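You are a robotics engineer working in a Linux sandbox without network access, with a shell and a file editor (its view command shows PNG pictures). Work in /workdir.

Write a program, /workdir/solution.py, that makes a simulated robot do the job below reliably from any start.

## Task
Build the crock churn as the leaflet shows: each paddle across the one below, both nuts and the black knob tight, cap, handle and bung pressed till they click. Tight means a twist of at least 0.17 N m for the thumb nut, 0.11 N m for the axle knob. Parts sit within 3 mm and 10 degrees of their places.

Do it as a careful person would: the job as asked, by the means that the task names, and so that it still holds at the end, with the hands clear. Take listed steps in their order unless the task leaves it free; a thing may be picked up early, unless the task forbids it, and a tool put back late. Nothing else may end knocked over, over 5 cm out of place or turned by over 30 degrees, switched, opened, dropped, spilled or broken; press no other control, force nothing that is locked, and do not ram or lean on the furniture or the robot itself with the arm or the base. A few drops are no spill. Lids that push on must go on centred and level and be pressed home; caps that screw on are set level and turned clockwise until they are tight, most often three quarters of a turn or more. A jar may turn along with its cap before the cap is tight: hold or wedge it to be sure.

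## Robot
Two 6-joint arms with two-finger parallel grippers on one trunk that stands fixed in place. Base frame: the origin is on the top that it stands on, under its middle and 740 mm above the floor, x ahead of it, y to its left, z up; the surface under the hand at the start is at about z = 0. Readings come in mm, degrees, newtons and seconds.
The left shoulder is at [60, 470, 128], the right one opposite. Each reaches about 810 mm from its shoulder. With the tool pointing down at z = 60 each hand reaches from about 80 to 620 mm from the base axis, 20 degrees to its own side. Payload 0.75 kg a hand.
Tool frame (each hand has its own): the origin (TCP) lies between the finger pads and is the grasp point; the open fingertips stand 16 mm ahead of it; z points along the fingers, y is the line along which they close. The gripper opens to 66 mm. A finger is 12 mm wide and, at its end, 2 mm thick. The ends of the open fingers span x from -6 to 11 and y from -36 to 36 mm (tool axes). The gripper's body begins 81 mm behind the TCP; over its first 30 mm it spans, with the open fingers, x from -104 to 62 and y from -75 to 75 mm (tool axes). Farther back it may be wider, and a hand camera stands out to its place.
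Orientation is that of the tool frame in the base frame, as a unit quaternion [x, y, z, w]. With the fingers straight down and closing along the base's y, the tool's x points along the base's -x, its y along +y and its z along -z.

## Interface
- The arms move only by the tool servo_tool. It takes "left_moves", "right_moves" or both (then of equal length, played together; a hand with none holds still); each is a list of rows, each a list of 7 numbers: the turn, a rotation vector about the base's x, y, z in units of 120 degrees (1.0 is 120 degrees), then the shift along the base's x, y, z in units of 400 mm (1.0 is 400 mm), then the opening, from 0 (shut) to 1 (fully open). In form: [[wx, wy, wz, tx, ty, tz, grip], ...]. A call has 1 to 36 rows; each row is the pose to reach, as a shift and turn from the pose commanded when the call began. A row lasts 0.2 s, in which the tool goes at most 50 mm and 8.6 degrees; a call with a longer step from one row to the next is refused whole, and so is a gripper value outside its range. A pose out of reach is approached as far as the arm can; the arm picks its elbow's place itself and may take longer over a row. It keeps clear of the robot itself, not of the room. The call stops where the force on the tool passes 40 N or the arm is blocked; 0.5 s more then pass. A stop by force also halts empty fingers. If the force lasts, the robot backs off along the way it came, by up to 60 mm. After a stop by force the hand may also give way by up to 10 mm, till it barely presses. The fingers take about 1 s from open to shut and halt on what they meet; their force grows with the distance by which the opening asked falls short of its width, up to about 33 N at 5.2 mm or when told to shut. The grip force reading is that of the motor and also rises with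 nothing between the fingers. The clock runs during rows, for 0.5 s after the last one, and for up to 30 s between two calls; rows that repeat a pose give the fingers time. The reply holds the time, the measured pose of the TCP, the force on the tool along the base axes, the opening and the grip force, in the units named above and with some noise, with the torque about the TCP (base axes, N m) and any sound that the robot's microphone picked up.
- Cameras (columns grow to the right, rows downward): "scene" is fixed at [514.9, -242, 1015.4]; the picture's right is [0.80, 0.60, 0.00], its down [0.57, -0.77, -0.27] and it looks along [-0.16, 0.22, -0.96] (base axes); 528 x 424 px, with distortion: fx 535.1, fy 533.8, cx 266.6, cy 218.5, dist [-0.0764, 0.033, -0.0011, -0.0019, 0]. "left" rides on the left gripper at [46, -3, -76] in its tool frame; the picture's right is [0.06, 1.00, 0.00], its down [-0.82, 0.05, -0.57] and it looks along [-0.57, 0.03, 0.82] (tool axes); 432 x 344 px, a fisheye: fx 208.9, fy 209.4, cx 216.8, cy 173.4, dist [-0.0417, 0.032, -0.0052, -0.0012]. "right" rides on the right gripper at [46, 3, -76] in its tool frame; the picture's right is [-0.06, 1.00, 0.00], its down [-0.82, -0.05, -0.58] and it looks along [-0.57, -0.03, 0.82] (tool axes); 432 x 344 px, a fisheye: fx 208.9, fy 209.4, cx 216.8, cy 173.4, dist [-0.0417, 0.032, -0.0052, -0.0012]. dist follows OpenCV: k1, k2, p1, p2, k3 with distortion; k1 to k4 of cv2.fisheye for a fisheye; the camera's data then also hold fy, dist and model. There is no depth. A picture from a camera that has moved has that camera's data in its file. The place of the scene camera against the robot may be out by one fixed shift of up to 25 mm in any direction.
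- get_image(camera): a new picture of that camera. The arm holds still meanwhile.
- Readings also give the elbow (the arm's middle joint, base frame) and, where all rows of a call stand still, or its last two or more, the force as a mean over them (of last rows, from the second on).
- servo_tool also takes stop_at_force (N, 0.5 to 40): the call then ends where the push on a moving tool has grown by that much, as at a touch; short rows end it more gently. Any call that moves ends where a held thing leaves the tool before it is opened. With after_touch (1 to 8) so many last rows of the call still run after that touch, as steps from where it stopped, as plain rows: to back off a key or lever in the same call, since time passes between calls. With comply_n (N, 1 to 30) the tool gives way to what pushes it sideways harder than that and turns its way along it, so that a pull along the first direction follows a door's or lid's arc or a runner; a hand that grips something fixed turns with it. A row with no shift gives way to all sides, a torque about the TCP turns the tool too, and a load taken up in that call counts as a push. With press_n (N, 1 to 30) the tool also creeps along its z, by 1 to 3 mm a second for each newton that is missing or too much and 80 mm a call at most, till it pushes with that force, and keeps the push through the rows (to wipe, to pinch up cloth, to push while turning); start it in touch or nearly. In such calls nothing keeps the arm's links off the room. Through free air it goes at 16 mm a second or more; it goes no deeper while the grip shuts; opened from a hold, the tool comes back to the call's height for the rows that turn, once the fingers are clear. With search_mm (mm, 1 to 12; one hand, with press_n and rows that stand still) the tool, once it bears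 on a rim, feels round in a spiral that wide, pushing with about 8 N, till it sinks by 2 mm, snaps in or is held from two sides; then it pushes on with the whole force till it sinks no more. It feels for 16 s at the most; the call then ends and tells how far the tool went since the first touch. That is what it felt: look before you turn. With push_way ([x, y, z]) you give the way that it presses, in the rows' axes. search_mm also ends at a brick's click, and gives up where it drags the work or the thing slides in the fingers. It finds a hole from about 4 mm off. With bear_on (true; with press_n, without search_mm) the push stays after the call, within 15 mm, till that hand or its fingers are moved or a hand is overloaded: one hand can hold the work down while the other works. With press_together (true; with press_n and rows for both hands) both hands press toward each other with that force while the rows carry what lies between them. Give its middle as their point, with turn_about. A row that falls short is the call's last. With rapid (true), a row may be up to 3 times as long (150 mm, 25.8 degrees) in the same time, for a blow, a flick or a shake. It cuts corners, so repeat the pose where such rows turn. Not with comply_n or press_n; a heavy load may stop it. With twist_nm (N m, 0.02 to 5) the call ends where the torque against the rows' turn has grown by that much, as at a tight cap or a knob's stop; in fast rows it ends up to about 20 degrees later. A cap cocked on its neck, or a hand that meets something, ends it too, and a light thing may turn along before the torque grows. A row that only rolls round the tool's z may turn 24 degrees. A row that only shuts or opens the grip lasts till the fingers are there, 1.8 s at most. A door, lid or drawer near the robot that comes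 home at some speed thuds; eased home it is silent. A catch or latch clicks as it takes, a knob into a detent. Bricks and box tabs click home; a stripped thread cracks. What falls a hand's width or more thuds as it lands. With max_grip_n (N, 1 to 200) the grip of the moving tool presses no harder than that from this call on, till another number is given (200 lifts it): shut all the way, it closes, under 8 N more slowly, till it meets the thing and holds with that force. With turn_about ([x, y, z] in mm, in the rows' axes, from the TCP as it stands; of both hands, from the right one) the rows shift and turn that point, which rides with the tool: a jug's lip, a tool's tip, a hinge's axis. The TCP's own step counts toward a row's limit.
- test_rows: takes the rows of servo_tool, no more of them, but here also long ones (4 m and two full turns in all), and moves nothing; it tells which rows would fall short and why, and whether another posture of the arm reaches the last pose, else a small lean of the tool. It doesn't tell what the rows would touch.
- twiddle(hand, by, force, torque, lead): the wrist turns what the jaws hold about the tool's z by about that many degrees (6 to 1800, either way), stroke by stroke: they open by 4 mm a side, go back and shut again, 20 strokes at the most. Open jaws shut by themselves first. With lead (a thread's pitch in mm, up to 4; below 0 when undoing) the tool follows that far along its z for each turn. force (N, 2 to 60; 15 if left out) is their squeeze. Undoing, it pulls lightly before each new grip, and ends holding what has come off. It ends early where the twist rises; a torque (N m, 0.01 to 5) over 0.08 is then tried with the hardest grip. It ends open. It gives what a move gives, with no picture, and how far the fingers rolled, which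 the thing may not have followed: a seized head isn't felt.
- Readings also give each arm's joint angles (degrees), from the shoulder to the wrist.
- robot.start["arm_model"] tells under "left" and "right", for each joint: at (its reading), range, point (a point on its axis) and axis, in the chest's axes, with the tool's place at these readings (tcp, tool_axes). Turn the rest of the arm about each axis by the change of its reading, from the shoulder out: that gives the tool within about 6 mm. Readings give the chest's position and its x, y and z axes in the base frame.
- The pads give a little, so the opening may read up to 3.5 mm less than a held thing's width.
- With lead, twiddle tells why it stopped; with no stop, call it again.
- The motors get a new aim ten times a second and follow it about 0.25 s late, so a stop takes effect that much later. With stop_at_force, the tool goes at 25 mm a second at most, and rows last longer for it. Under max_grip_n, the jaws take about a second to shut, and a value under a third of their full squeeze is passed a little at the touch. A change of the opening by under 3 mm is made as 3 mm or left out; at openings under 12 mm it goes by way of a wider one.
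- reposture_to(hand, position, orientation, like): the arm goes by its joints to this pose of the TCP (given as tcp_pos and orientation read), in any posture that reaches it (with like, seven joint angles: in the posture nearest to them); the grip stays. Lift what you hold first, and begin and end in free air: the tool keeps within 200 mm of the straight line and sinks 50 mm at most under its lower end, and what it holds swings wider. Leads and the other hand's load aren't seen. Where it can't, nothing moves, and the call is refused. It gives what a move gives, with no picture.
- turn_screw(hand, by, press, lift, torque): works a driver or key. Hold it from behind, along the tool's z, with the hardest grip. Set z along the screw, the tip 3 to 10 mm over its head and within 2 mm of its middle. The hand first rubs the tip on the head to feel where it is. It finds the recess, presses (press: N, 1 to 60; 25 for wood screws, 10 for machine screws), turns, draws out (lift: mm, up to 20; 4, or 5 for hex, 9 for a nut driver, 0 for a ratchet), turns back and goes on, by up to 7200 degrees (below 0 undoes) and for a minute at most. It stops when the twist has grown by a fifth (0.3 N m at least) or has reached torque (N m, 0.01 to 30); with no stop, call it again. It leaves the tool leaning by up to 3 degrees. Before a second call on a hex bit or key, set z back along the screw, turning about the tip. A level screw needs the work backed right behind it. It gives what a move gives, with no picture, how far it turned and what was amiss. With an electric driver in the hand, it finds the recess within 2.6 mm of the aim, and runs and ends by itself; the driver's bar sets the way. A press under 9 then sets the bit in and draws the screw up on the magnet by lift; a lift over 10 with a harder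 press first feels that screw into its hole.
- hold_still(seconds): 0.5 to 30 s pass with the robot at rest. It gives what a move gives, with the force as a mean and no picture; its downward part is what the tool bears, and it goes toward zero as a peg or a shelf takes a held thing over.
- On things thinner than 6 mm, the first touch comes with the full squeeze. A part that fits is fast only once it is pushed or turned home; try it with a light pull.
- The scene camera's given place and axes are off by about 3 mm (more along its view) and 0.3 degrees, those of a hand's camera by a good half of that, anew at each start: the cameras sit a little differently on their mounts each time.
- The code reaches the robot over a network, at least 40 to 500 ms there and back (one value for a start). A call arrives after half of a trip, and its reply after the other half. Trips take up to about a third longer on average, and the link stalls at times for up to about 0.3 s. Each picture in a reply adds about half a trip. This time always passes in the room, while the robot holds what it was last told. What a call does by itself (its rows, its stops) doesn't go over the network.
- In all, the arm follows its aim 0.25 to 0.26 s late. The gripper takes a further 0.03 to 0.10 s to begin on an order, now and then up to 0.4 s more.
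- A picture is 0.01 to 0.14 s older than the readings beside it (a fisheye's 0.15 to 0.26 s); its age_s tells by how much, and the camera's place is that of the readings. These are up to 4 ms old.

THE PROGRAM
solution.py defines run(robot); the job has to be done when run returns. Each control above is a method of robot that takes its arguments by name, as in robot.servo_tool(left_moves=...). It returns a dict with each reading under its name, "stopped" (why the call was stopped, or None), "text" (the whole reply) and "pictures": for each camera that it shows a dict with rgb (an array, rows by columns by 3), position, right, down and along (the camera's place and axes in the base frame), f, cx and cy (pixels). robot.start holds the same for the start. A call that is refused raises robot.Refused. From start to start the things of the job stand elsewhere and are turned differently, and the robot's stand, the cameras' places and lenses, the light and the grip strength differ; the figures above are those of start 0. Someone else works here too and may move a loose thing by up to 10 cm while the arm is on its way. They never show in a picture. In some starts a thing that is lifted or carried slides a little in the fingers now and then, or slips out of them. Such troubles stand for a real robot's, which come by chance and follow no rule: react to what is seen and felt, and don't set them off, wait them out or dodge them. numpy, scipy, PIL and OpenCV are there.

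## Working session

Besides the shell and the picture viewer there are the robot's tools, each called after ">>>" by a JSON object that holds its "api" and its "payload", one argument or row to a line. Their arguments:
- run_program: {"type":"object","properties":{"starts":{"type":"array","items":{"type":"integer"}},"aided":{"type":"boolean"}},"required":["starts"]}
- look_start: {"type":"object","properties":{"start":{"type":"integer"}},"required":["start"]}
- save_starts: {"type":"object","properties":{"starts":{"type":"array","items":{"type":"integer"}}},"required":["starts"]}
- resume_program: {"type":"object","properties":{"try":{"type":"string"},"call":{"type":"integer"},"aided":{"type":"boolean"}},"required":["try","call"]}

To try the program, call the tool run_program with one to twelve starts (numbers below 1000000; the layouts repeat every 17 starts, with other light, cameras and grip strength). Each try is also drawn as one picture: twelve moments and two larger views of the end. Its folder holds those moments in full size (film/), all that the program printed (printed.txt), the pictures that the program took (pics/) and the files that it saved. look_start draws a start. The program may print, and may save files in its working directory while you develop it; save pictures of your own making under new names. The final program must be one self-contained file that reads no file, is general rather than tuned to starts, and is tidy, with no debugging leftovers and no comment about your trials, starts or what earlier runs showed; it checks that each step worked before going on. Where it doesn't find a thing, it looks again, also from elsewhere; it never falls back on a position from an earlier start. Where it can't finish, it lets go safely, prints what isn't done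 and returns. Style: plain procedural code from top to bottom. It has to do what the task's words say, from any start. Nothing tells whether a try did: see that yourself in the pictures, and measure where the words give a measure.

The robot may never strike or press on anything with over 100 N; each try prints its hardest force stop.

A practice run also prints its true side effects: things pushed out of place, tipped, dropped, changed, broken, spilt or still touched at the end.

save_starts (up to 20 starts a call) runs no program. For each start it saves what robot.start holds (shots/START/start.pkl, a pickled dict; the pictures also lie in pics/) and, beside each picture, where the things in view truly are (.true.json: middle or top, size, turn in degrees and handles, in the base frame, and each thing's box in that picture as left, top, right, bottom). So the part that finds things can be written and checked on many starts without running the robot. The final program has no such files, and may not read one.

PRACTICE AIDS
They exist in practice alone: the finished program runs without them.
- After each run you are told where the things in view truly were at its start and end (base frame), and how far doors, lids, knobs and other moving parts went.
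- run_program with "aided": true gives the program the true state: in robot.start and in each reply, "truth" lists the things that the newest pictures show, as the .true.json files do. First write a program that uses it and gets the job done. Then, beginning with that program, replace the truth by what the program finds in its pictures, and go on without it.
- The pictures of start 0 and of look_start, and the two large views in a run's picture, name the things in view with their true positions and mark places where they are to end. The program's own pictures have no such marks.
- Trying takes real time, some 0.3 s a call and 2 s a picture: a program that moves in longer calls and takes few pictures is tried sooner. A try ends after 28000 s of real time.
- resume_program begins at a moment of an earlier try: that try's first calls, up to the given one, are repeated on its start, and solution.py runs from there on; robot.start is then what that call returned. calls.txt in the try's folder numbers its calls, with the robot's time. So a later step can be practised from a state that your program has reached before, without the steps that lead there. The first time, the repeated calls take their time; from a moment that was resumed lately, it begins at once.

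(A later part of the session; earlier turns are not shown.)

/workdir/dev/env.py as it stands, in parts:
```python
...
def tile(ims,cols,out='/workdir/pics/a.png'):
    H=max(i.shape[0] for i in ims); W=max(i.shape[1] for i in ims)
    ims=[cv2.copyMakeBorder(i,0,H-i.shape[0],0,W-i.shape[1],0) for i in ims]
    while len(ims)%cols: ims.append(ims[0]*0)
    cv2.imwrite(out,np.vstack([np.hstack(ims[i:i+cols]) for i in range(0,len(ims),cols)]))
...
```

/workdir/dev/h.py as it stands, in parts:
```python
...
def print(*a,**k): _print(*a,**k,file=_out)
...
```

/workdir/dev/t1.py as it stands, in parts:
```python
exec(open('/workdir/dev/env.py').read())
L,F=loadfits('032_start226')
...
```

>>> {"api": "run_program", "payload": {
  "starts": [260,261,262,263,264,266,267,268,269,270,271,276]
}}

```text
start 260: the program ran to its end; ended at 1730 s after 1074 calls; force stops 0; side effects: none; picture: runs/041_start260/film.png
truly, at the start (base frame, mm): churn crock middle [322.0, -60.0, 62.0], turned 135.0 degrees; dasher shaft middle [184.0, 7.0, 64.0], turned 135.0 degrees; churn paddle middle [598.0, -216.0, 17.0], turned 135.0 degrees; churn paddle middle [509.0, -127.0, 17.0], turned 135.0 degrees; churn paddle middle [641.0, -172.0, 17.0], turned 135.0 degrees; churn paddle middle [553.0, -83.0, 17.0], turned 135.0 degrees; gear plate middle [470.0, -251.0, 42.0], turned 135.0 degrees; brass pinion middle [269.0, 92.0, 16.0], turned 135.0 degrees; crank wheel middle [110.0, 110.0, 21.0], turned 135.0 degrees; thumb nut middle [318.0, 141.0, 16.0], turned 135.0 degrees; thumb nut middle [274.0, 185.0, 16.0], turned 135.0 degrees; shaft cap middle [225.0, 136.0, 17.0], turned 135.0 degrees; axle knob middle [230.0, 230.0, 16.0], turned 135.0 degrees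; crank handle middle [187.0, 272.0, 35.0], turned 135.0 degrees; cork bung middle [159.0, 202.0, 21.0], turned 135.0 degrees; crock churn board middle [350.0, -32.0, 13.0], turned 135.0 degrees
truly, at the end (base frame, mm): churn crock middle [322.0, -64.0, 62.0], turned 132.0 degrees; gear plate middle [323.0, -64.0, 115.0], turned 133.0 degrees; brass pinion middle [323.0, -64.0, 111.0], turned 138.0 degrees; crank wheel middle [290.0, -96.0, 116.0], turned 133.0 degrees; thumb nut middle [370.0, -115.0, 111.0], turned 71.0 degrees; thumb nut middle [275.0, -12.0, 111.0], turned 136.0 degrees; shaft cap middle [323.0, -64.0, 125.0], turned 91.0 degrees; axle knob middle [290.0, -96.0, 134.0], turned 86.0 degrees; crank handle middle [273.0, -112.0, 138.0], turned 119.0 degrees; cork bung middle [350.0, -39.0, 118.0], turned 88.0 degrees; crock churn leaflet middle [163.0, -219.0, 133.0], turned 135.0 degrees
Trouble with the paddle: the paddle is not where it was.
The churn is built.

start 261: the program ran to its end; ended at 1763 s after 1032 calls; force stops 0; side effects: none; picture: runs/041_start261/film.png
truly, at the start (base frame, mm): churn crock middle [322.0, -60.0, 62.0], turned 135.0 degrees; dasher shaft middle [184.0, 7.0, 64.0], turned 135.0 degrees; churn paddle middle [598.0, -216.0, 17.0], turned 135.0 degrees; churn paddle middle [509.0, -127.0, 17.0], turned 135.0 degrees; churn paddle middle [641.0, -172.0, 17.0], turned 135.0 degrees; churn paddle middle [553.0, -83.0, 17.0], turned 135.0 degrees; gear plate middle [470.0, -251.0, 42.0], turned 135.0 degrees; brass pinion middle [269.0, 92.0, 16.0], turned 135.0 degrees; crank wheel middle [110.0, 110.0, 21.0], turned 135.0 degrees; thumb nut middle [318.0, 141.0, 16.0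], turned 135.0 degrees; thumb nut middle [274.0, 185.0, 16.0], turned 135.0 degrees; shaft cap middle [225.0, 136.0, 17.0], turned 135.0 degrees; axle knob middle [230.0, 230.0, 16.0], turned 135.0 degrees; crank handle middle [187.0, 272.0, 35.0], turned 135.0 degrees; cork bung middle [159.0, 202.0, 21.0], turned 135.0 degrees; crock churn leaflet middle [161.0, -228.0, 133.0], turned 133.0 degrees
truly, at the end (base frame, mm): churn crock middle [325.0, -64.0, 62.0], turned 133.0 degrees; gear plate middle [325.0, -64.0, 115.0], turned 134.0 degrees; brass pinion middle [325.0, -63.0, 111.0], turned 140.0 degrees; crank wheel middle [292.0, -96.0, 116.0], turned 134.0 degrees; thumb nut middle [373.0, -115.0, 111.0], turned 57.0 degrees; thumb nut middle [277.0, -13.0, 111.0], turned 120.0 degrees; shaft cap middle [325.0, -64.0, 125.0], turned 93.0 degrees; axle knob middle [293.0, -96.0, 134.0], turned 91.0 degrees; crank handle middle [276.0, -112.0, 138.0], turned 92.0 degrees; cork bung middle [352.0, -39.0, 119.0], turned 91.0 degrees; crock churn leaflet middle [161.0, -228.0, 133.0], turned 133.0 degrees
Trouble with the paddle: the paddle is not where it was.
The churn is built.

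start 262: the program ran to its end; ended at 1606 s after 1058 calls; force stops 0; side effects: none; picture: runs/041_start262/film.png
truly, at the start (base frame, mm): churn crock middle [320.0, -62.0, 62.0], turned 135.0 degrees; dasher shaft middle [181.0, 4.0, 64.0], turned 135.0 degrees; churn paddle middle [597.0, -215.0, 17.0], turned 135.0 degrees; churn paddle middle [508.0, -128.0, 17.0], turned 135.0 degrees; churn paddle middle [640.0, -171.0, 17.0], turned 135.0 degrees; churn paddle middle [551.0, -83.0, 17.0], turned 135.0 degrees; gear plate middle [470.0, -252.0, 42.0], turned 135.0 degrees; brass pinion middle [265.0, 90.0, 16.0], turned 135.0 degrees; crank wheel middle [106.0, 106.0, 21.0], turned 135.0 degrees; thumb nut middle [314.0, 140.0, 16.0], turned 135.0 degrees; thumb nut middle [270.0, 183.0, 16.0], turned 135.0 degrees; shaft cap middle [221.0, 133.0, 17.0], turned 135.0 degrees; axle knob middle [225.0, 227.0, 16.0], turned 135.0 degrees; crank handle middle [183.0, 269.0, 35.0], turned 135.0 degrees; cork bung middle [155.0, 198.0, 21.0], turned 135.0 degrees; crock churn leaflet middle [163.0, -219.0, 133.0], turned 135.0 degrees
truly, at the end (base frame, mm): churn crock middle [321.0, -69.0, 62.0], turned 134.0 degrees; gear plate middle [322.0, -69.0, 115.0], turned 134.0 degrees; brass pinion middle [322.0, -69.0, 111.0], turned 135.0 degrees; crank wheel middle [290.0, -100.0, 116.0], turned 134.0 degrees; thumb nut middle [370.0, -120.0, 111.0], turned 55.0 degrees; thumb nut middle [273.0, -19.0, 111.0], turned 136.0 degrees; shaft cap middle [322.0, -70.0, 125.0], turned 105.0 degrees; axle knob middle [289.0, -101.0, 134.0], turned 89.0 degrees; crank handle middle [273.0, -117.0, 138.0], turned 83.0 degrees;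 cork bung middle [349.0, -43.0, 119.0], turned 150.0 degrees; crock churn leaflet middle [163.0, -219.0, 133.0], turned 135.0 degrees
Trouble with the paddle: the paddle is not where it was.
The churn is built.

start 263: the program ran to its end; ended at 1676 s after 1010 calls; force stops 0; side effects: none; picture: runs/041_start263/film.png
truly, at the start (base frame, mm): churn crock middle [322.0, -60.0, 62.0], turned 135.0 degrees; dasher shaft middle [184.0, 7.0, 64.0], turned 135.0 degrees; churn paddle middle [598.0, -216.0, 17.0], turned 135.0 degrees; churn paddle middle [509.0, -127.0, 17.0], turned 135.0 degrees; churn paddle middle [641.0, -172.0, 17.0], turned 135.0 degrees; churn paddle middle [553.0, -83.0, 17.0], turned 135.0 degrees; gear plate middle [470.0, -251.0, 42.0], turned 135.0 degrees; brass pinion middle [269.0, 92.0, 16.0], turned 135.0 degrees; crank wheel middle [110.0, 110.0, 21.0], turned 135.0 degrees; thumb nut middle [318.0, 141.0, 16.0], turned 135.0 degrees; thumb nut middle [274.0, 185.0, 16.0], turned 135.0 degrees; shaft cap middle [225.0, 136.0, 17.0], turned 135.0 degrees; axle knob middle [230.0, 230.0, 16.0], turned 135.0 degrees; crank handle middle [187.0, 272.0, 35.0], turned 135.0 degrees; cork bung middle [159.0, 202.0, 21.0], turned 135.0 degrees; crock churn leaflet middle [182.0, -238.0, 133.0], turned 135.0 degrees
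truly, at the end (base frame, mm): churn crock middle [323.0, -63.0, 62.0], turned 133.0 degrees; gear plate middle [323.0, -62.0, 115.0], turned 133.0 degrees; brass pinion middle [324.0, -63.0, 111.0], turned 134.0 degrees; crank wheel middle [290.0, -94.0, 116.0], turned 132.0 degrees; thumb nut middle [371.0, -114.0, 111.0], turned 35.0 degrees; thumb nut middle [275.0, -12.0, 111.0], turned 108.0 degrees; shaft cap middle [323.0, -63.0, 125.0], turned 77.0 degrees; axle knob middle [290.0, -93.0, 134.0], turned 97.0 degrees; crank handle middle [272.0, -109.0, 138.0], turned 71.0 degrees; cork bung middle [350.0, -37.0, 118.0], turned 103.0 degrees; crock churn leaflet middle [182.0, -238.0, 133.0], turned 135.0 degrees
Trouble with the cap: the cap is not where it was.
The churn is built.

start 264: the program ran to its end; ended at 1617 s after 1035 calls; force stops 0; side effects: none; picture: runs/041_start264/film.png
truly, at the start (base frame, mm): churn crock middle [315.0, -64.0, 62.0], turned 135.0 degrees; dasher shaft middle [177.0, 4.0, 64.0], turned 135.0 degrees; churn paddle middle [590.0, -219.0, 17.0], turned 135.0 degrees; churn paddle middle [502.0, -131.0, 17.0], turned 135.0 degrees; churn paddle middle [634.0, -176.0, 17.0], turned 135.0 degrees; churn paddle middle [546.0, -87.0, 17.0], turned 135.0 degrees; gear plate middle [463.0, -255.0, 42.0], turned 135.0 degrees; brass pinion middle [262.0, 88.0, 16.0], turned 135.0 degrees; crank wheel middle [103.0, 106.0, 21.0], turned 135.0 degrees; thumb nut middle [311.0, 138.0, 16.0], turned 135.0 degrees; thumb nut middle [268.0, 182.0, 16.0], turned 135.0 degrees; shaft cap middle [218.0, 132.0, 17.0], turned 135.0 degrees; axle knob middle [223.0, 226.0, 16.0], turned 135.0 degrees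; crank handle middle [181.0, 269.0, 35.0], turned 135.0 degrees; cork bung middle [152.0, 198.0, 21.0], turned 135.0 degrees; crock churn leaflet middle [163.0, -219.0, 133.0], turned 135.0 degrees
truly, at the end (base frame, mm): churn crock middle [315.0, -70.0, 62.0], turned 126.0 degrees; gear plate middle [316.0, -70.0, 115.0], turned 127.0 degrees; brass pinion middle [316.0, -69.0, 111.0], turned -53.0 degrees; crank wheel middle [279.0, -97.0, 116.0], turned 126.0 degrees; thumb nut middle [356.0, -126.0, 111.0], turned 99.0 degrees; thumb nut middle [273.0, -14.0, 111.0], turned 115.0 degrees; shaft cap middle [315.0, -69.0, 125.0], turned 98.0 degrees; axle knob middle [279.0, -98.0, 134.0], turned 137.0 degrees; crank handle middle [260.0, -111.0, 138.0], turned 69.0 degrees; cork bung middle [345.0, -49.0, 119.0], turned 83.0 degrees; crock churn leaflet middle [163.0, -219.0, 133.0], turned 135.0 degrees
Trouble with the paddle: the paddle is not where it was.
The churn is built.

start 266: the program ran to its end; ended at 1733 s after 1042 calls; force stops 0; side effects: none; picture: runs/041_start266/film.png
truly, at the start (base frame, mm): churn crock middle [324.0, -59.0, 62.0], turned 134.0 degrees; dasher shaft middle [187.0, 10.0, 64.0], turned 134.0 degrees; churn paddle middle [597.0, -219.0, 17.0], turned 134.0 degrees; churn paddle middle [510.0, -130.0, 17.0], turned 134.0 degrees; churn paddle middle [642.0, -176.0, 17.0], turned 134.0 degrees; churn paddle middle [555.0, -86.0, 17.0], turned 134.0 degrees; gear plate middle [470.0, -253.0, 42.0], turned 134.0 degrees; brass pinion middle [273.0, 93.0, 16.0], turned 134.0 degrees; crank wheel middle [115.0, 113.0, 21.0], turned 134.0 degrees; thumb nut middle [324.0, 142.0,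 16.0], turned 134.0 degrees; thumb nut middle [280.0, 187.0, 16.0], turned 134.0 degrees; shaft cap middle [230.0, 138.0, 17.0], turned 134.0 degrees; axle knob middle [237.0, 232.0, 16.0], turned 134.0 degrees; crank handle middle [195.0, 275.0, 35.0], turned 134.0 degrees; cork bung middle [165.0, 205.0, 21.0], turned 134.0 degrees; crock churn leaflet middle [169.0, -236.0, 133.0], turned 138.0 degrees
truly, at the end (base frame, mm): churn crock middle [327.0, -63.0, 62.0], turned 131.0 degrees; gear plate middle [327.0, -63.0, 115.0], turned 131.0 degrees; brass pinion middle [328.0, -63.0, 111.0], turned 131.0 degrees; crank wheel middle [293.0, -93.0, 116.0], turned 132.0 degrees; thumb nut middle [373.0, -116.0, 111.0], turned 58.0 degrees; thumb nut middle [281.0, -10.0, 111.0], turned 157.0 degrees; shaft cap middle [327.0, -63.0, 125.0], turned 104.0 degrees; axle knob middle [293.0, -93.0, 134.0], turned 95.0 degrees; crank handle middle [276.0, -109.0, 138.0], turned 88.0 degrees; cork bung middle [355.0, -39.0, 119.0], turned 69.0 degrees; crock churn leaflet middle [169.0, -236.0, 133.0], turned 138.0 degrees
Trouble with the nut: the nut is not where it was.
The churn is built.

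start 267: the program ran to its end; ended at 1739 s after 1020 calls; force stops 1, the hardest at 40 N; side effects: none; picture: runs/041_start267/film.png
truly, at the start (base frame, mm): churn crock middle [322.0, -60.0, 62.0], turned 135.0 degrees; dasher shaft middle [184.0, 7.0, 64.0], turned 135.0 degrees; churn paddle middle [598.0, -216.0, 17.0], turned 135.0 degrees; churn paddle middle [509.0, -127.0, 17.0], turned 135.0 degrees; churn paddle middle [641.0, -172.0, 17.0], turned 135.0 degrees; churn paddle middle [553.0, -83.0, 17.0], turned 135.0 degrees; gear plate middle [470.0, -251.0, 42.0], turned 135.0 degrees; brass pinion middle [269.0, 92.0, 16.0], turned 135.0 degrees; crank wheel middle [110.0, 110.0, 21.0], turned 135.0 degrees; thumb nut middle [318.0, 141.0, 16.0], turned 135.0 degrees; thumb nut middle [274.0, 185.0, 16.0], turned 135.0 degrees; shaft cap middle [225.0, 136.0, 17.0], turned 135.0 degrees; axle knob middle [230.0, 230.0, 16.0], turned 135.0 degrees; crank handle middle [187.0, 272.0, 35.0], turned 135.0 degrees; cork bung middle [159.0, 202.0, 21.0], turned 135.0 degrees; crock churn leaflet middle [163.0, -219.0, 133.0], turned 135.0 degrees
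truly, at the end (base frame, mm): churn crock middle [320.0, -61.0, 62.0], turned 131.0 degrees; gear plate middle [321.0, -61.0, 115.0], turned 131.0 degrees; brass pinion middle [321.0, -61.0, 111.0], turned -49.0 degrees; crank wheel middle [287.0, -91.0, 116.0], turned 132.0 degrees; thumb nut middle [366.0, -114.0, 111.0], turned 67.0 degrees; thumb nut middle [274.0, -8.0, 111.0], turned 133.0 degrees; shaft cap middle [320.0, -61.0, 125.0], turned 88.0 degrees; axle knob middle [287.0, -91.0, 134.0], turned 59.0 degrees; crank handle middle [270.0, -107.0, 138.0], turned 86.0 degrees; cork bung middle [349.0, -37.0, 119.0], turned 86.0 degrees; crock churn leaflet middle [163.0, -219.0, 133.0], turned 135.0 degrees
Trouble with the paddle: the paddle is not where it was.
The churn is built.

start 268: the program ran to its end; ended at 1897 s after 995 calls; force stops 0; side effects: none; picture: runs/041_start268/film.png
truly, at the start (base frame, mm): churn crock middle [323.0, -58.0, 62.0], turned 136.0 degrees; dasher shaft middle [184.0, 7.0, 64.0], turned 136.0 degrees; churn paddle middle [602.0, -208.0, 17.0], turned 136.0 degrees; churn paddle middle [512.0, -122.0, 17.0], turned 136.0 degrees; churn paddle middle [645.0, -164.0, 17.0], turned 136.0 degrees; churn paddle middle [555.0, -77.0, 17.0], turned 136.0 degrees; gear plate middle [475.0, -246.0, 42.0], turned 136.0 degrees; brass pinion middle [268.0, 93.0, 16.0], turned 136.0 degrees; crank wheel middle [108.0, 108.0, 21.0], turned 136.0 degrees; thumb nut middle [316.0, 144.0, 16.0], turned 136.0 degrees; thumb nut middle [272.0, 187.0, 16.0], turned 136.0 degrees; shaft cap middle [223.0, 136.0, 17.0], turned 136.0 degrees; axle knob middle [226.0, 230.0, 16.0], turned 136.0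 degrees; crank handle middle [183.0, 272.0, 35.0], turned 136.0 degrees; cork bung middle [156.0, 201.0, 21.0], turned 136.0 degrees; crock churn leaflet middle [170.0, -230.0, 133.0], turned 133.0 degrees
truly, at the end (base frame, mm): churn crock middle [323.0, -57.0, 62.0], turned 135.0 degrees; gear plate middle [324.0, -59.0, 115.0], turned 135.0 degrees; brass pinion middle [324.0, -57.0, 111.0], turned -44.0 degrees; crank wheel middle [291.0, -91.0, 116.0], turned 134.0 degrees; thumb nut middle [373.0, -107.0, 111.0], turned 72.0 degrees; thumb nut middle [274.0, -8.0, 111.0], turned 106.0 degrees; shaft cap middle [324.0, -57.0, 125.0], turned 92.0 degrees; axle knob middle [291.0, -91.0, 134.0], turned 146.0 degrees; crank handle middle [274.0, -108.0, 138.0], turned 73.0 degrees; cork bung middle [350.0, -33.0, 119.0], turned -59.0 degrees; crock churn leaflet middle [170.0, -230.0, 133.0], turned 133.0 degrees
The churn is built.

start 269: the program ran to its end; ended at 1983 s after 1036 calls; force stops 0; side effects: none; picture: runs/041_start269/film.png
truly, at the start (base frame, mm): churn crock middle [322.0, -60.0, 62.0], turned 135.0 degrees; dasher shaft middle [184.0, 7.0, 64.0], turned 135.0 degrees; churn paddle middle [598.0, -216.0, 17.0], turned 135.0 degrees; churn paddle middle [509.0, -127.0, 17.0], turned 135.0 degrees; churn paddle middle [641.0, -172.0, 17.0], turned 135.0 degrees; churn paddle middle [553.0, -83.0, 17.0], turned 135.0 degrees; gear plate middle [470.0, -251.0, 42.0], turned 135.0 degrees; brass pinion middle [269.0, 92.0, 16.0], turned 135.0 degrees; crank wheel middle [110.0, 110.0, 21.0], turned 135.0 degrees; thumb nut middle [318.0, 141.0, 16.0], turned 135.0 degrees; thumb nut middle [274.0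, 185.0, 16.0], turned 135.0 degrees; shaft cap middle [225.0, 136.0, 17.0], turned 135.0 degrees; axle knob middle [230.0, 230.0, 16.0], turned 135.0 degrees; crank handle middle [187.0, 272.0, 35.0], turned 135.0 degrees; cork bung middle [159.0, 202.0, 21.0], turned 135.0 degrees; crock churn leaflet middle [163.0, -219.0, 133.0], turned 135.0 degrees
truly, at the end (base frame, mm): churn crock middle [323.0, -62.0, 62.0], turned 133.0 degrees; gear plate middle [324.0, -62.0, 115.0], turned 133.0 degrees; brass pinion middle [323.0, -62.0, 111.0], turned 135.0 degrees; crank wheel middle [291.0, -93.0, 116.0], turned 132.0 degrees; thumb nut middle [371.0, -113.0, 111.0], turned 54.0 degrees; thumb nut middle [275.0, -11.0, 111.0], turned 110.0 degrees; shaft cap middle [323.0, -62.0, 125.0], turned 106.0 degrees; axle knob middle [291.0, -94.0, 134.0], turned 107.0 degrees; crank handle middle [274.0, -109.0, 138.0], turned 86.0 degrees; cork bung middle [350.0, -37.0, 119.0], turned 102.0 degrees; crock churn leaflet middle [163.0, -219.0, 133.0], turned 135.0 degrees
The churn is built.

start 270: the program ran to its end; ended at 2067 s after 1021 calls; force stops 1, the hardest at 40 N; side effects: none; picture: runs/041_start270/film.png
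truly, at the start (base frame, mm): churn crock middle [322.0, -60.0, 62.0], turned 135.0 degrees; dasher shaft middle [184.0, 7.0, 64.0], turned 135.0 degrees; churn paddle middle [598.0, -216.0, 17.0], turned 135.0 degrees; churn paddle middle [509.0, -127.0, 17.0], turned 135.0 degrees; churn paddle middle [641.0, -172.0, 17.0], turned 135.0 degrees; churn paddle middle [553.0, -83.0, 17.0], turned 135.0 degrees; gear plate middle [470.0, -251.0, 42.0], turned 135.0 degrees; brass pinion middle [269.0, 92.0, 16.0], turned 135.0 degrees; crank wheel middle [110.0, 110.0, 21.0], turned 135.0 degrees; thumb nut middle [318.0, 141.0, 16.0], turned 135.0 degrees; thumb nut middle [274.0, 185.0, 16.0], turned 135.0 degrees; shaft cap middle [225.0, 136.0, 17.0], turned 135.0 degrees; axle knob middle [230.0, 230.0, 16.0], turned 135.0 degrees; crank handle middle [187.0, 272.0, 35.0], turned 135.0 degrees; cork bung middle [159.0, 202.0, 21.0], turned 135.0 degrees; crock churn leaflet middle [163.0, -219.0, 133.0], turned 135.0 degrees
truly, at the end (base frame, mm): churn crock middle [324.0, -62.0, 62.0], turned 132.0 degrees; gear plate middle [324.0, -63.0, 115.0], turned 132.0 degrees; brass pinion middle [324.0, -63.0, 111.0], turned 133.0 degrees; crank wheel middle [290.0, -94.0, 116.0], turned 130.0 degrees; thumb nut middle [370.0, -114.0, 111.0], turned 55.0 degrees; thumb nut middle [277.0, -10.0, 111.0], turned 109.0 degrees; shaft cap middle [324.0, -62.0, 125.0], turned 103.0 degrees; axle knob middle [290.0, -93.0, 134.0], turned 97.0 degrees; crank handle middle [272.0, -109.0, 138.0], turned 71.0 degrees; cork bung middle [352.0, -38.0, 119.0], turned 102.0 degrees; crock churn leaflet middle [163.0, -219.0, 133.0], turned 135.0 degrees
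Trouble with the paddle: the paddle is not where it was.
The churn is built.

start 271: the program ran to its end; ended at 2101 s after 1132 calls; force stops 0; side effects: none; picture: runs/041_start271/film.png
truly, at the start (base frame, mm): churn crock middle [322.0, -60.0, 62.0], turned 135.0 degrees; dasher shaft middle [184.0, 7.0, 64.0], turned 135.0 degrees; churn paddle middle [598.0, -216.0, 17.0], turned 135.0 degrees; churn paddle middle [509.0, -127.0, 17.0], turned 135.0 degrees; churn paddle middle [641.0, -172.0, 17.0], turned 135.0 degrees; churn paddle middle [553.0, -83.0, 17.0], turned 135.0 degrees; gear plate middle [470.0, -251.0, 42.0], turned 135.0 degrees; brass pinion middle [269.0, 92.0, 16.0], turned 135.0 degrees; crank wheel middle [110.0, 110.0, 21.0], turned 135.0 degrees; thumb nut middle [318.0, 141.0, 16.0], turned 135.0 degrees; thumb nut middle [274.0, 185.0, 16.0], turned 135.0 degrees; shaft cap middle [225.0, 136.0, 17.0], turned 135.0 degrees; axle knob middle [230.0, 230.0, 16.0], turned 135.0 degrees; crank handle middle [187.0, 272.0, 35.0], turned 135.0 degrees; cork bung middle [159.0, 202.0, 21.0], turned 135.0 degrees; crock churn board middle [350.0, -32.0, 13.0], turned 135.0 degrees
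truly, at the end (base frame, mm): churn crock middle [325.0, -60.0, 62.0], turned 137.0 degrees; gear plate middle [325.0, -60.0, 115.0], turned 137.0 degrees; brass pinion middle [325.0, -60.0, 111.0], turned 138.0 degrees; crank wheel middle [295.0, -93.0, 116.0], turned 136.0 degrees; thumb nut middle [376.0, -108.0, 111.0], turned 40.0 degrees; thumb nut middle [273.0, -13.0, 111.0], turned 110.0 degrees; shaft cap middle [325.0, -60.0, 125.0], turned 81.0 degrees; axle knob middle [217.0, -125.0, 12.0], turned -130.0 degrees; crank handle middle [188.0, 272.0, 35.0], turned 135.0 degrees; cork bung middle [159.0, 202.0, 21.0], turned 135.0 degrees; crock churn leaflet middle [169.0, -236.0, 133.0], turned 135.0 degrees
Trouble with the knob: the knob slipped out of the fingers.
Trouble with the knob: the knob cannot be found.
Trouble with the knob: the knob cannot be found.
Trouble with the knob: the knob cannot be found.
Trouble with the knob: the knob cannot be found.
Trouble with the knob: the knob cannot be found.
Trouble with the knob: the knob cannot be found.
Trouble with the knob: the knob cannot be found.
Not done: knob, handle, bung.

start 276: the program ran to its end; ended at 1624 s after 1062 calls; force stops 0; side effects: none; picture: runs/041_start276/film.png
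truly, at the start (base frame, mm): churn crock middle [322.0, -60.0, 62.0], turned 135.0 degrees; dasher shaft middle [184.0, 7.0, 64.0], turned 135.0 degrees; churn paddle middle [598.0, -216.0, 17.0], turned 135.0 degrees; churn paddle middle [509.0, -127.0, 17.0], turned 135.0 degrees; churn paddle middle [641.0, -172.0, 17.0], turned 135.0 degrees; churn paddle middle [553.0, -83.0, 17.0], turned 135.0 degrees; gear plate middle [470.0, -251.0, 42.0], turned 135.0 degrees; brass pinion middle [269.0, 92.0, 16.0], turned 135.0 degrees; crank wheel middle [110.0, 110.0, 21.0], turned 135.0 degrees; thumb nut middle [318.0, 141.0, 16.0], turned 135.0 degrees; thumb nut middle [274.0, 185.0, 16.0], turned 135.0 degrees; shaft cap middle [225.0, 136.0, 17.0], turned 135.0 degrees; axle knob middle [230.0, 230.0, 16.0], turned 135.0 degrees; crank handle middle [187.0, 272.0, 35.0], turned 135.0 degrees; cork bung middle [159.0, 202.0, 21.0], turned 135.0 degrees; crock churn leaflet middle [169.0, -238.0, 133.0], turned 131.0 degrees
truly, at the end (base frame, mm): churn crock middle [322.0, -61.0, 62.0], turned 131.0 degrees; gear plate middle [322.0, -61.0, 115.0], turned 132.0 degrees; brass pinion middle [322.0, -61.0, 111.0], turned 132.0 degrees; crank wheel middle [288.0, -91.0, 116.0], turned 131.0 degrees; thumb nut middle [368.0, -114.0, 111.0], turned 52.0 degrees; thumb nut middle [276.0, -8.0, 111.0], turned 134.0 degrees; shaft cap middle [322.0, -61.0, 125.0], turned 106.0 degrees; axle knob middle [288.0, -91.0, 134.0], turned 117.0 degrees; crank handle middle [271.0, -106.0, 138.0], turned 119.0 degrees; cork bung middle [350.0, -36.0, 119.0], turned 87.0 degrees; crock churn leaflet middle [169.0, -238.0, 133.0], turned 131.0 degrees
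The churn is built.
```

```bash
cd /workdir; ls runs/041_start271/film | head -20; ls runs/041_start271/pics | wc -l; ls runs/041_start271/pics/*.png | tail -90 | xargs -n1 basename | tr '\n' ' '
```

```text
00_0s.png
01_45s.png
02_150s.png
03_250s.png
04_387s.png
05_598s.png
06_910s.png
07_1121s.png
08_1352s.png
09_1596s.png
10_1938s.png
11_2101s.png
614
776_right.png 779_right.png 787_right.png 790_scene.png 792_right.png 794_right.png 796_right.png 798_right.png 800_right.png 805_left.png 807_left.png 809_left.png 811_left.png 813_left.png 815_scene.png 817_right.png 819_right.png 821_right.png 823_right.png 825_right.png 830_left.png 832_left.png 834_left.png 836_left.png 838_left.png 844_right.png 847_scene.png 849_right.png 851_right.png 853_right.png 855_right.png 857_right.png 862_left.png 864_left.png 866_left.png 868_left.png 870_left.png 872_scene.png 874_right.png 876_right.png 878_right.png 880_right.png 882_right.png 887_left.png 889_left.png 891_left.png 893_left.png 895_left.png 899_left.png 904_right.png 906_right.png 909_scene.png 911_right.png 913_right.png 915_right.png 917_right.png 919_right.png 924_left.png 926_left.png 928_left.png 930_left.png 932_left.png 934_scene.png 936_right.png 938_right.png 940_right.png 942_right.png 944_right.png 949_left.png 951_left.png 953_left.png 955_left.png 957_left.png 963_right.png 966_scene.png 968_right.png 970_right.png 972_right.png 974_right.png 976_right.png 981_left.png 983_left.png 985_left.png 987_left.png 989_left.png 991_scene.png 993_right.png 995_right.png 997_right.png 999_right.png 
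```

View /workdir/runs/041_start271/film.png

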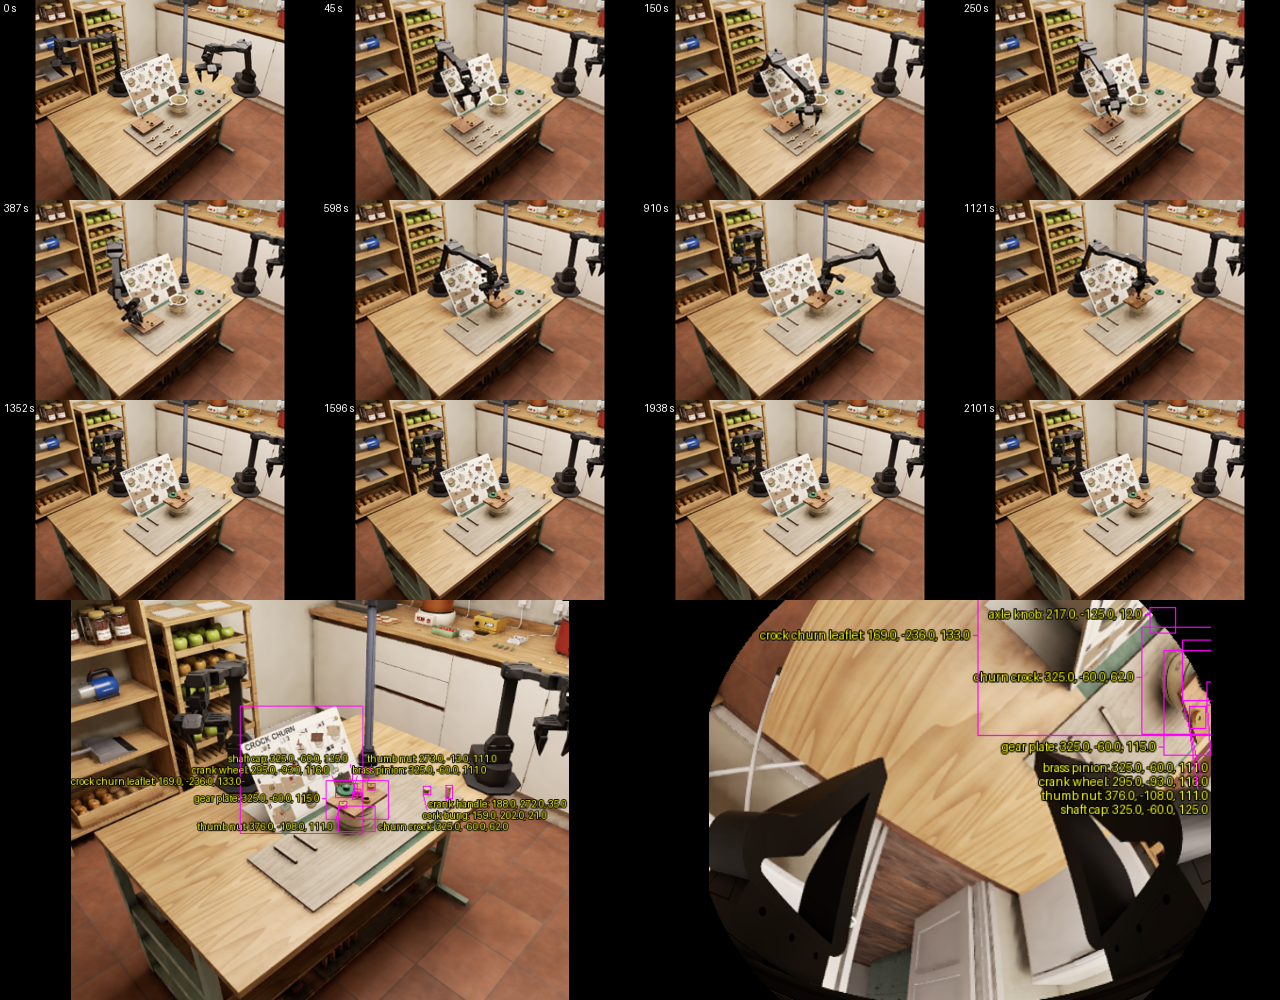

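```bash
cd /workdir; python - <<'E'
exec(open('dev/env.py').read())
import os
fs=sorted(glob.glob('runs/041_start271/pics/*.png'),key=lambda f:int(os.path.basename(f).split('_')[0]))
sc=[i for i,f in enumerate(fs) if 'scene' in f]
print([os.path.basename(fs[i]) for i in sc])
k=[i for i in sc if int(os.path.basename(fs[i]).split('_')[0])>600][0]
ims=[]
for f in fs[k-7:k+5]:
    im=cv2.resize(cv2.imread(f),(432,344)); cv2.putText(im,os.path.basename(f),(3,14),0,.5,(0,255,255),1); ims.append(im)
tile(ims,4)
E
```

```text
['000_scene.png', '007_scene.png', '022_scene.png', '790_scene.png', '815_scene.png', '847_scene.png', '872_scene.png', '909_scene.png', '934_scene.png', '966_scene.png', '991_scene.png', '1023_scene.png', '1048_scene.png', '1080_scene.png', '1105_scene.png', '1137_scene.png', '1162_scene.png']
```

View /workdir/pics/a.png

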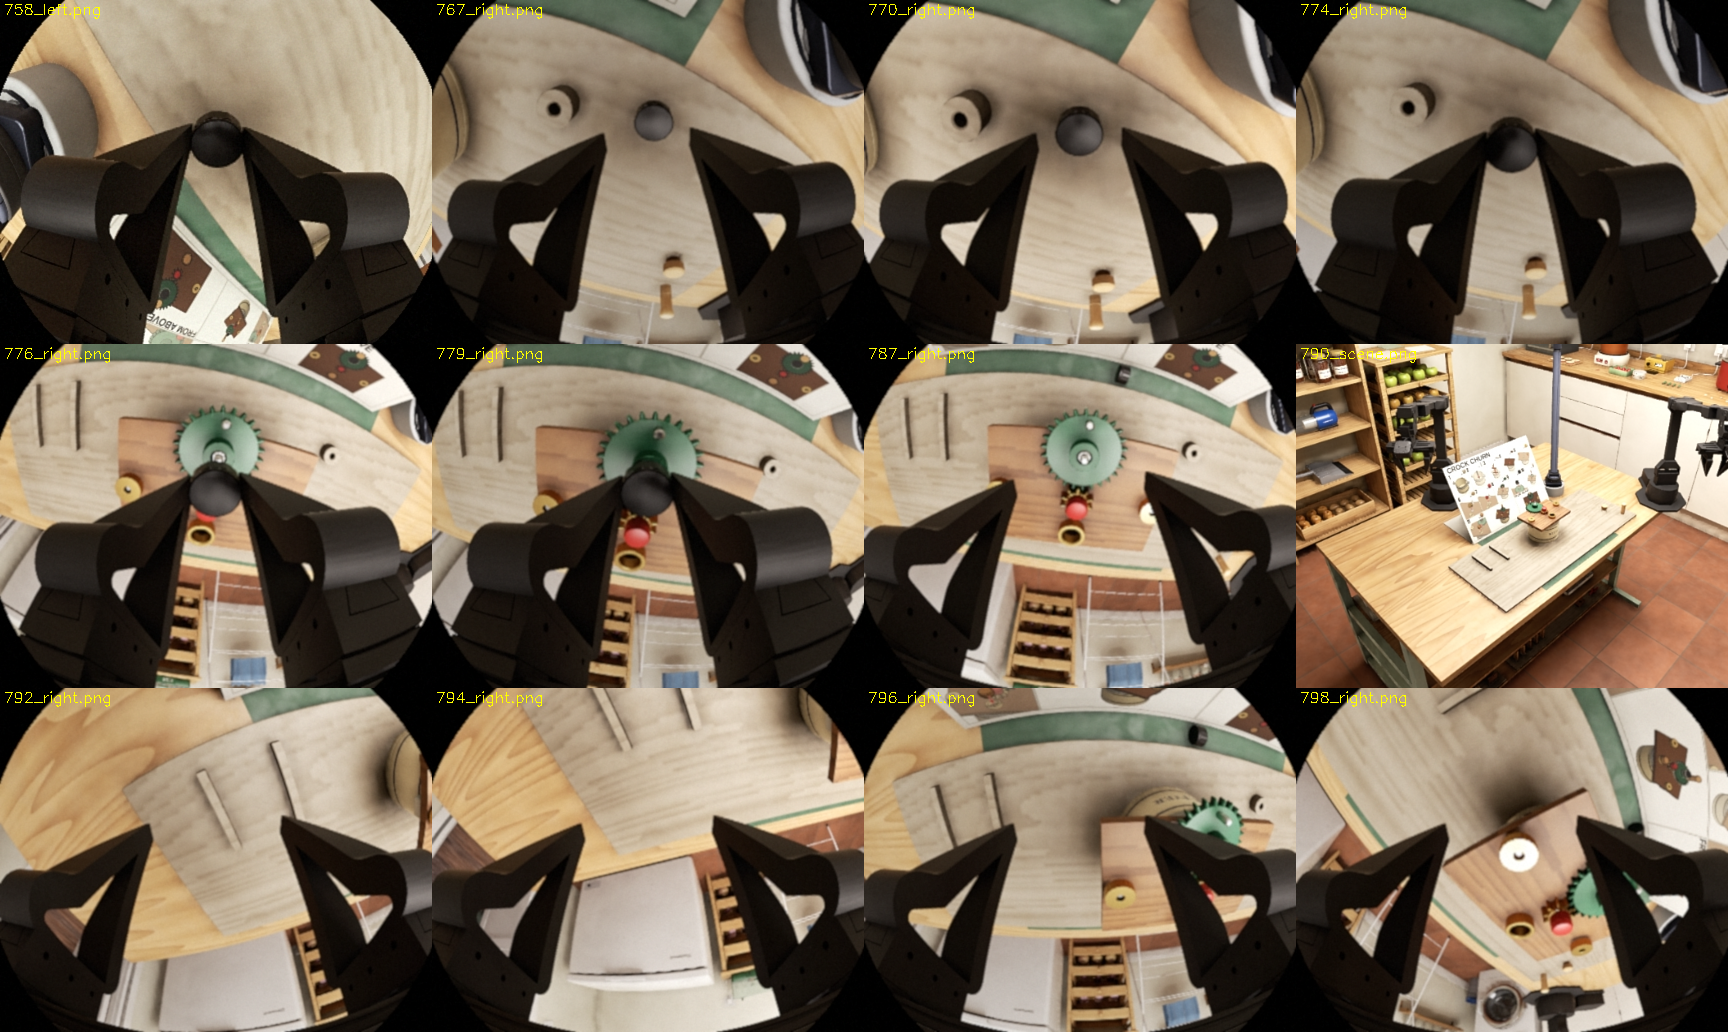

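```bash
cd /workdir; for d in runs/02[5-9]_* runs/03[0-6]_* runs/041_*; do f=$d/trace.txt; [ -f $f ] || f=$d/printed.txt; if grep -q "slipped out" $f; then echo "$(basename $d): $(grep -a "TROUBLE\|^Trouble\|Not done\|is built" $f | grep -av "^Trouble with.*XXX" | sed 's/@.*//; s/TROUBLE the //; s/Trouble with the [a-z]*: the //' | uniq | head -6 | tr '\n' '|' | cut -c1-230)"; fi; done; ls -d runs/02[5-9]_* runs/03[0-6]_* runs/041_* | wc -l
python - <<'E'
import cv2,glob,numpy as np
ims=[]
for d in sorted(glob.glob('/workdir/runs/041_*')):
    import os
    fs=sorted([f for f in glob.glob(d+'/pics/*.png') if 'scene' not in f],key=lambda f:int(os.path.basename(f).split('_')[0]))
    im=cv2.imread(fs[-1]); cv2.putText(im,d[-3:],(3,14),0,.5,(0,255,255),1); ims.append(im)
cv2.imwrite('/workdir/pics/a.png',np.vstack([np.hstack(ims[i:i+4]) for i in (0,4,8)]))
E
```

```text
027_start22: paddle sits askew in the fingers |paddle sits askew in the fingers.|nut is not on its thread |nut is not on its thread.|cap is not in its place |cap is not in its place.|
029_start202: shaft slipped out of the fingers |shaft slipped out of the fingers.|churn is not where it was |churn is not where it was.|The churn is built.|
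029_start211: pinion slipped out of the fingers |pinion slipped out of the fingers.|The churn is built.|
030_start200: nut slipped out of the fingers |nut slipped out of the fingers.|nut is not on its thread |nut is not on its thread.|nut is not on its thread |nut is not on its thread.|
030_start212: paddle cannot be made out in the fingers |paddle cannot be made out in the fingers.|nut slipped out of the fingers |nut slipped out of the fingers.|fingers missed the wheel |fingers missed the wheel.|
031_start200: nut slipped out of the fingers |nut slipped out of the fingers.|
032_start224: plate slipped out of the fingers |plate slipped out of the fingers.|plate cannot be found |plate cannot be found.|plate cannot be found |plate cannot be found.|
034_start236: shaft slipped out of the fingers |shaft slipped out of the fingers.|pinion slipped out of the fingers |pinion slipped out of the fingers.|The churn is built.|
036_start256: shaft slipped out of the fingers.|paddle does not go on.|nut is not where it was.|The churn is built.|
041_start271: knob slipped out of the fingers.|knob cannot be found.|Not done: knob, handle, bung.|
80
```

View /workdir/pics/a.png

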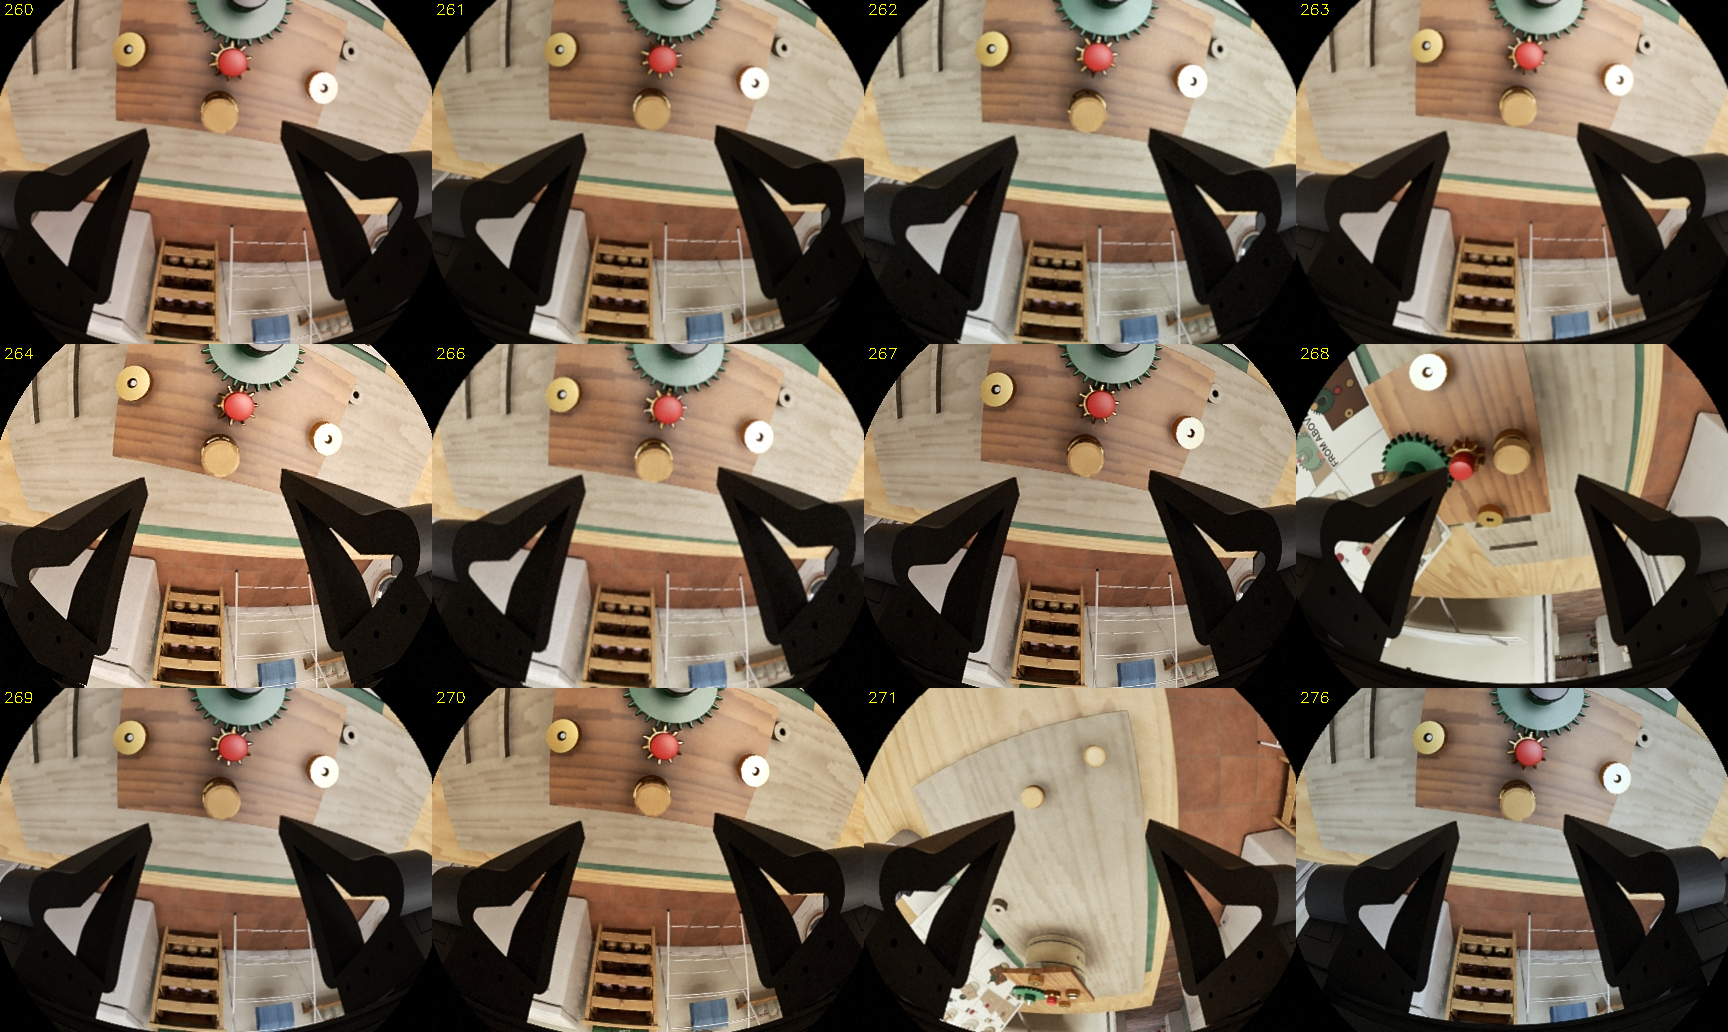

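```bash
cd /workdir; grep -v "servo_tool$\|get_image$\|reposture_to$" runs/041_start267/calls.txt runs/041_start270/calls.txt | head; for d in runs/03[24]_*; do echo "$(basename $d) $(grep -a "see_built pinion" $d/trace.txt | tail -1 | sed 's/.*yaw//') wheel $(grep -a "see_built wheel" $d/trace.txt | tail -1 | sed 's/.*yaw//') shaft $(grep -a "see_built shaft" $d/trace.txt | sed 's/.*yaw//; s/]//' | awk 'NR==1||NR%4==0{printf "%s ",$1} END{print $1}')"; done; grep -a "stopped" runs/03[24]_*/trace.txt | cut -c1-260 | head -20
```

```text
032_start222  -179.2] wheel  0.1] shaft -177.2 -177.6 -178.4 0.7 0.6
032_start223  -178.5] wheel  -0.8] shaft -176.3 -177.7 -178.4 1.9 1.9
032_start224  wheel  shaft 90.5 89.8 90.0 90.0
032_start225  178.1] wheel  -0.7] shaft 177.6 178.1 177.6 -3.2 -3.5
032_start226  -180.0] wheel  -0.2] shaft -177.5 -178.8 -177.8 -0.2 -0.2 -0.2
032_start227  178.4] wheel  0.0] shaft -178.4 179.9 179.7 -1.3 -1.1
032_start228  wheel  shaft -176.7 -177.5 -176.8 3.5
032_start229  -176.1] wheel  -0.6] shaft -85.4 -85.6 -85.9 3.9 3.9
032_start230  -178.9] wheel  -1.0] shaft -176.9 -178.2 -179.0 1.4 1.1
032_start232  -176.0] wheel  -0.1] shaft -85.2 -85.8 -86.6 3.4 3.1 3.1
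032_start233  5.9] wheel  -1.7] shaft -86.5 -86.1 -85.8 4.1 4.1
032_start234  -0.1] wheel  0.8] shaft -177.6 -178.9 -179.5 0.7 0.6
034_start235  4.5] wheel  -0.6] shaft -175.9 -176.9 -176.8 3.0 3.1
034_start236  -177.5] wheel  -0.4] shaft 0.0 0.0 -177.9 -177.9 2.4 2.4
034_start237  -178.3] wheel  0.1] shaft -177.3 -178.1 -178.7 1.6 1.6
034_start238  2.6] wheel  0.7] shaft 6.1 4.1 3.2 2.8 2.8
034_start239  wheel  shaft -177.5 -178.0 -177.9 1.6
034_start240  179.9] wheel  -0.2] shaft -177.1 -179.2 -179.3 0.7 0.7
034_start241  -177.6] wheel  0.9] shaft -176.0 -176.8 -177.2 2.3 2.3
034_start242  179.3] wheel  0.0] shaft -179.1 179.9 179.4 178.9 -1.0 -1.0
034_start243  -175.9] wheel  0.9] shaft -175.7 -176.8 -176.5 4.1 4.1
034_start244  -179.9] wheel  -0.4] shaft -178.5 -179.1 -179.5 0.9 0.9
034_start245  3.3] wheel  -0.0] shaft -174.9 -176.2 -176.3 3.3 3.4 3.5 3.5 3.5
034_start246  -178.9] wheel  0.0] shaft -177.2 -178.5 -178.7 0.9 0.9
runs/032_start224/trace.txt:TROUBLE the plate slipped out of the fingers @ 402.2 #201 put_in/engage/travel/follow/send/send ['stopped in row 13 (right hand): the held thing left the tool; the commanded pose is now the measured one']
runs/034_start236/trace.txt:TROUBLE the shaft slipped out of the fingers @ 131.5 #49 put_in/fetch/take_up/go/follow/send/send ['stopped in row 7 (right hand): the held thing left the tool; the commanded pose is now the measured one']
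runs/034_start236/trace.txt:TROUBLE the pinion slipped out of the fingers @ 1157.7 #628 put_in/fetch/take_up/go/follow/send/send ['stopped in row 6 (left hand): the held thing left the tool; the commanded pose is now the measured one']
runs/034_start241/trace.txt:1584.8 #990 bear_down 28 tool [-7.4 -42.3 138.7 | tilt -0.8 -0.0 yaw 109.5] F [-2.5, -5.4, -1.6] gap 0.0 ['stops so far: 1, the hardest at 40 N', 'stopped in row 3 (right hand): the force on the tool passed its limit at 40 N (the re
```

```bash
cd /workdir; cat dev/spy.py dev/truthworld.py | head -70; sed -n 80,100p dev/h.py; cat dev/u2.py | tail -8
```

```text
import pickle, os, time
LOG=[]
class Spy:
    def __init__(s, r):
        s.r=r; s.start=r.start; s.Refused=r.Refused
        LOG.append(('start',{},r.start))
    def __getattr__(s, n):
        f=getattr(s.r,n)
        def g(**k):
            o=f(**k); LOG.append((n,k,o)); return o
        return g
def dump():
    pickle.dump(LOG,open('log.pkl','wb'))
np.set_printoptions(suppress=True,precision=2,linewidth=200)
NAMES={'churn crock':'crock','gear plate':'plate','churn paddle':'paddle','dasher shaft':'shaft','brass pinion':'pinion','crank wheel':'wheel','thumb nut':'nut','shaft cap':'cap','axle knob':'knob','crank handle':'handle','cork bung':'bung','crock churn leaflet':'leaflet'}
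def world_from_truth(truth):
    S['things']=[]
    for t in truth:
        n=NAMES.get(t['name'])
        if not n: continue
        x,y=t['centre'][:2]; yaw=np.radians(t['yaw']); z=t['foot_top_z'][0]-10
        if n=='crock':
            S['x'][24:27]=x,y,yaw; S['cov'][24,24]=S['cov'][25,25]=16; S['cov'][26,26]=.02**2
            S['landmark']=th=dict(name=n,shape=SHAPES[n],pose=np.eye(4),state='built')
        else: th=dict(name=n,shape=SHAPES[n],pose=flat(x,y,z,yaw),state='fixed' if n=='leaflet' else 'lying')
        if n=='leaflet': S['leaflet']=th
        S['things'].append(th)
    S['things'].append(dict(name='socket',shape=SHAPES['socket'],pose=part('shaft')['pose'].copy(),state='fixed'))
    S['things'].append(dict(name='rack',shape=SHAPES['rack'],pose=part('plate')['pose'].copy(),state='fixed'))
    S['things'].append(dict(name='board',shape=SHAPES['board'],pose=upright(base()@flat(0,-40),0),state='fixed'))
    nm=lambda s:([n for n,x in SHAPES.items() if x is s]+[None])[0]
    FITS.append(dict(call=len(LOG)-1,name=nm(shape),T0=T,T=r[0],score=r[2],spread=spread,prior=k.get('prior'),others=[(nm(s),U) for s,U in others],clear=np.packbits(view['clear']),cam=view.get('name'),C=camera(view) if 'name' in view else None,base=base()))
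    return r
_dump=dump
def dump():
    _dump(); pickle.dump(FITS,open('fits.pkl','wb'))
    n=max(i for i,x in enumerate(LOG) if 'left_tcp_pos' in x[2])
    pickle.dump(d,open('/workdir/ck/%s.pkl'%key(S['reply']),'wb')); print('== CHECKPOINT',tag,'call',n,'t',now())
CK=True; LEFT=0
traced('find_stud',lambda r,j:'%s'%part('crock')['pose'][:2,3])
_insist2=insist
def insist(job,todo):
    if len(todo)<=9: return False
    return _insist2(job,todo)
```

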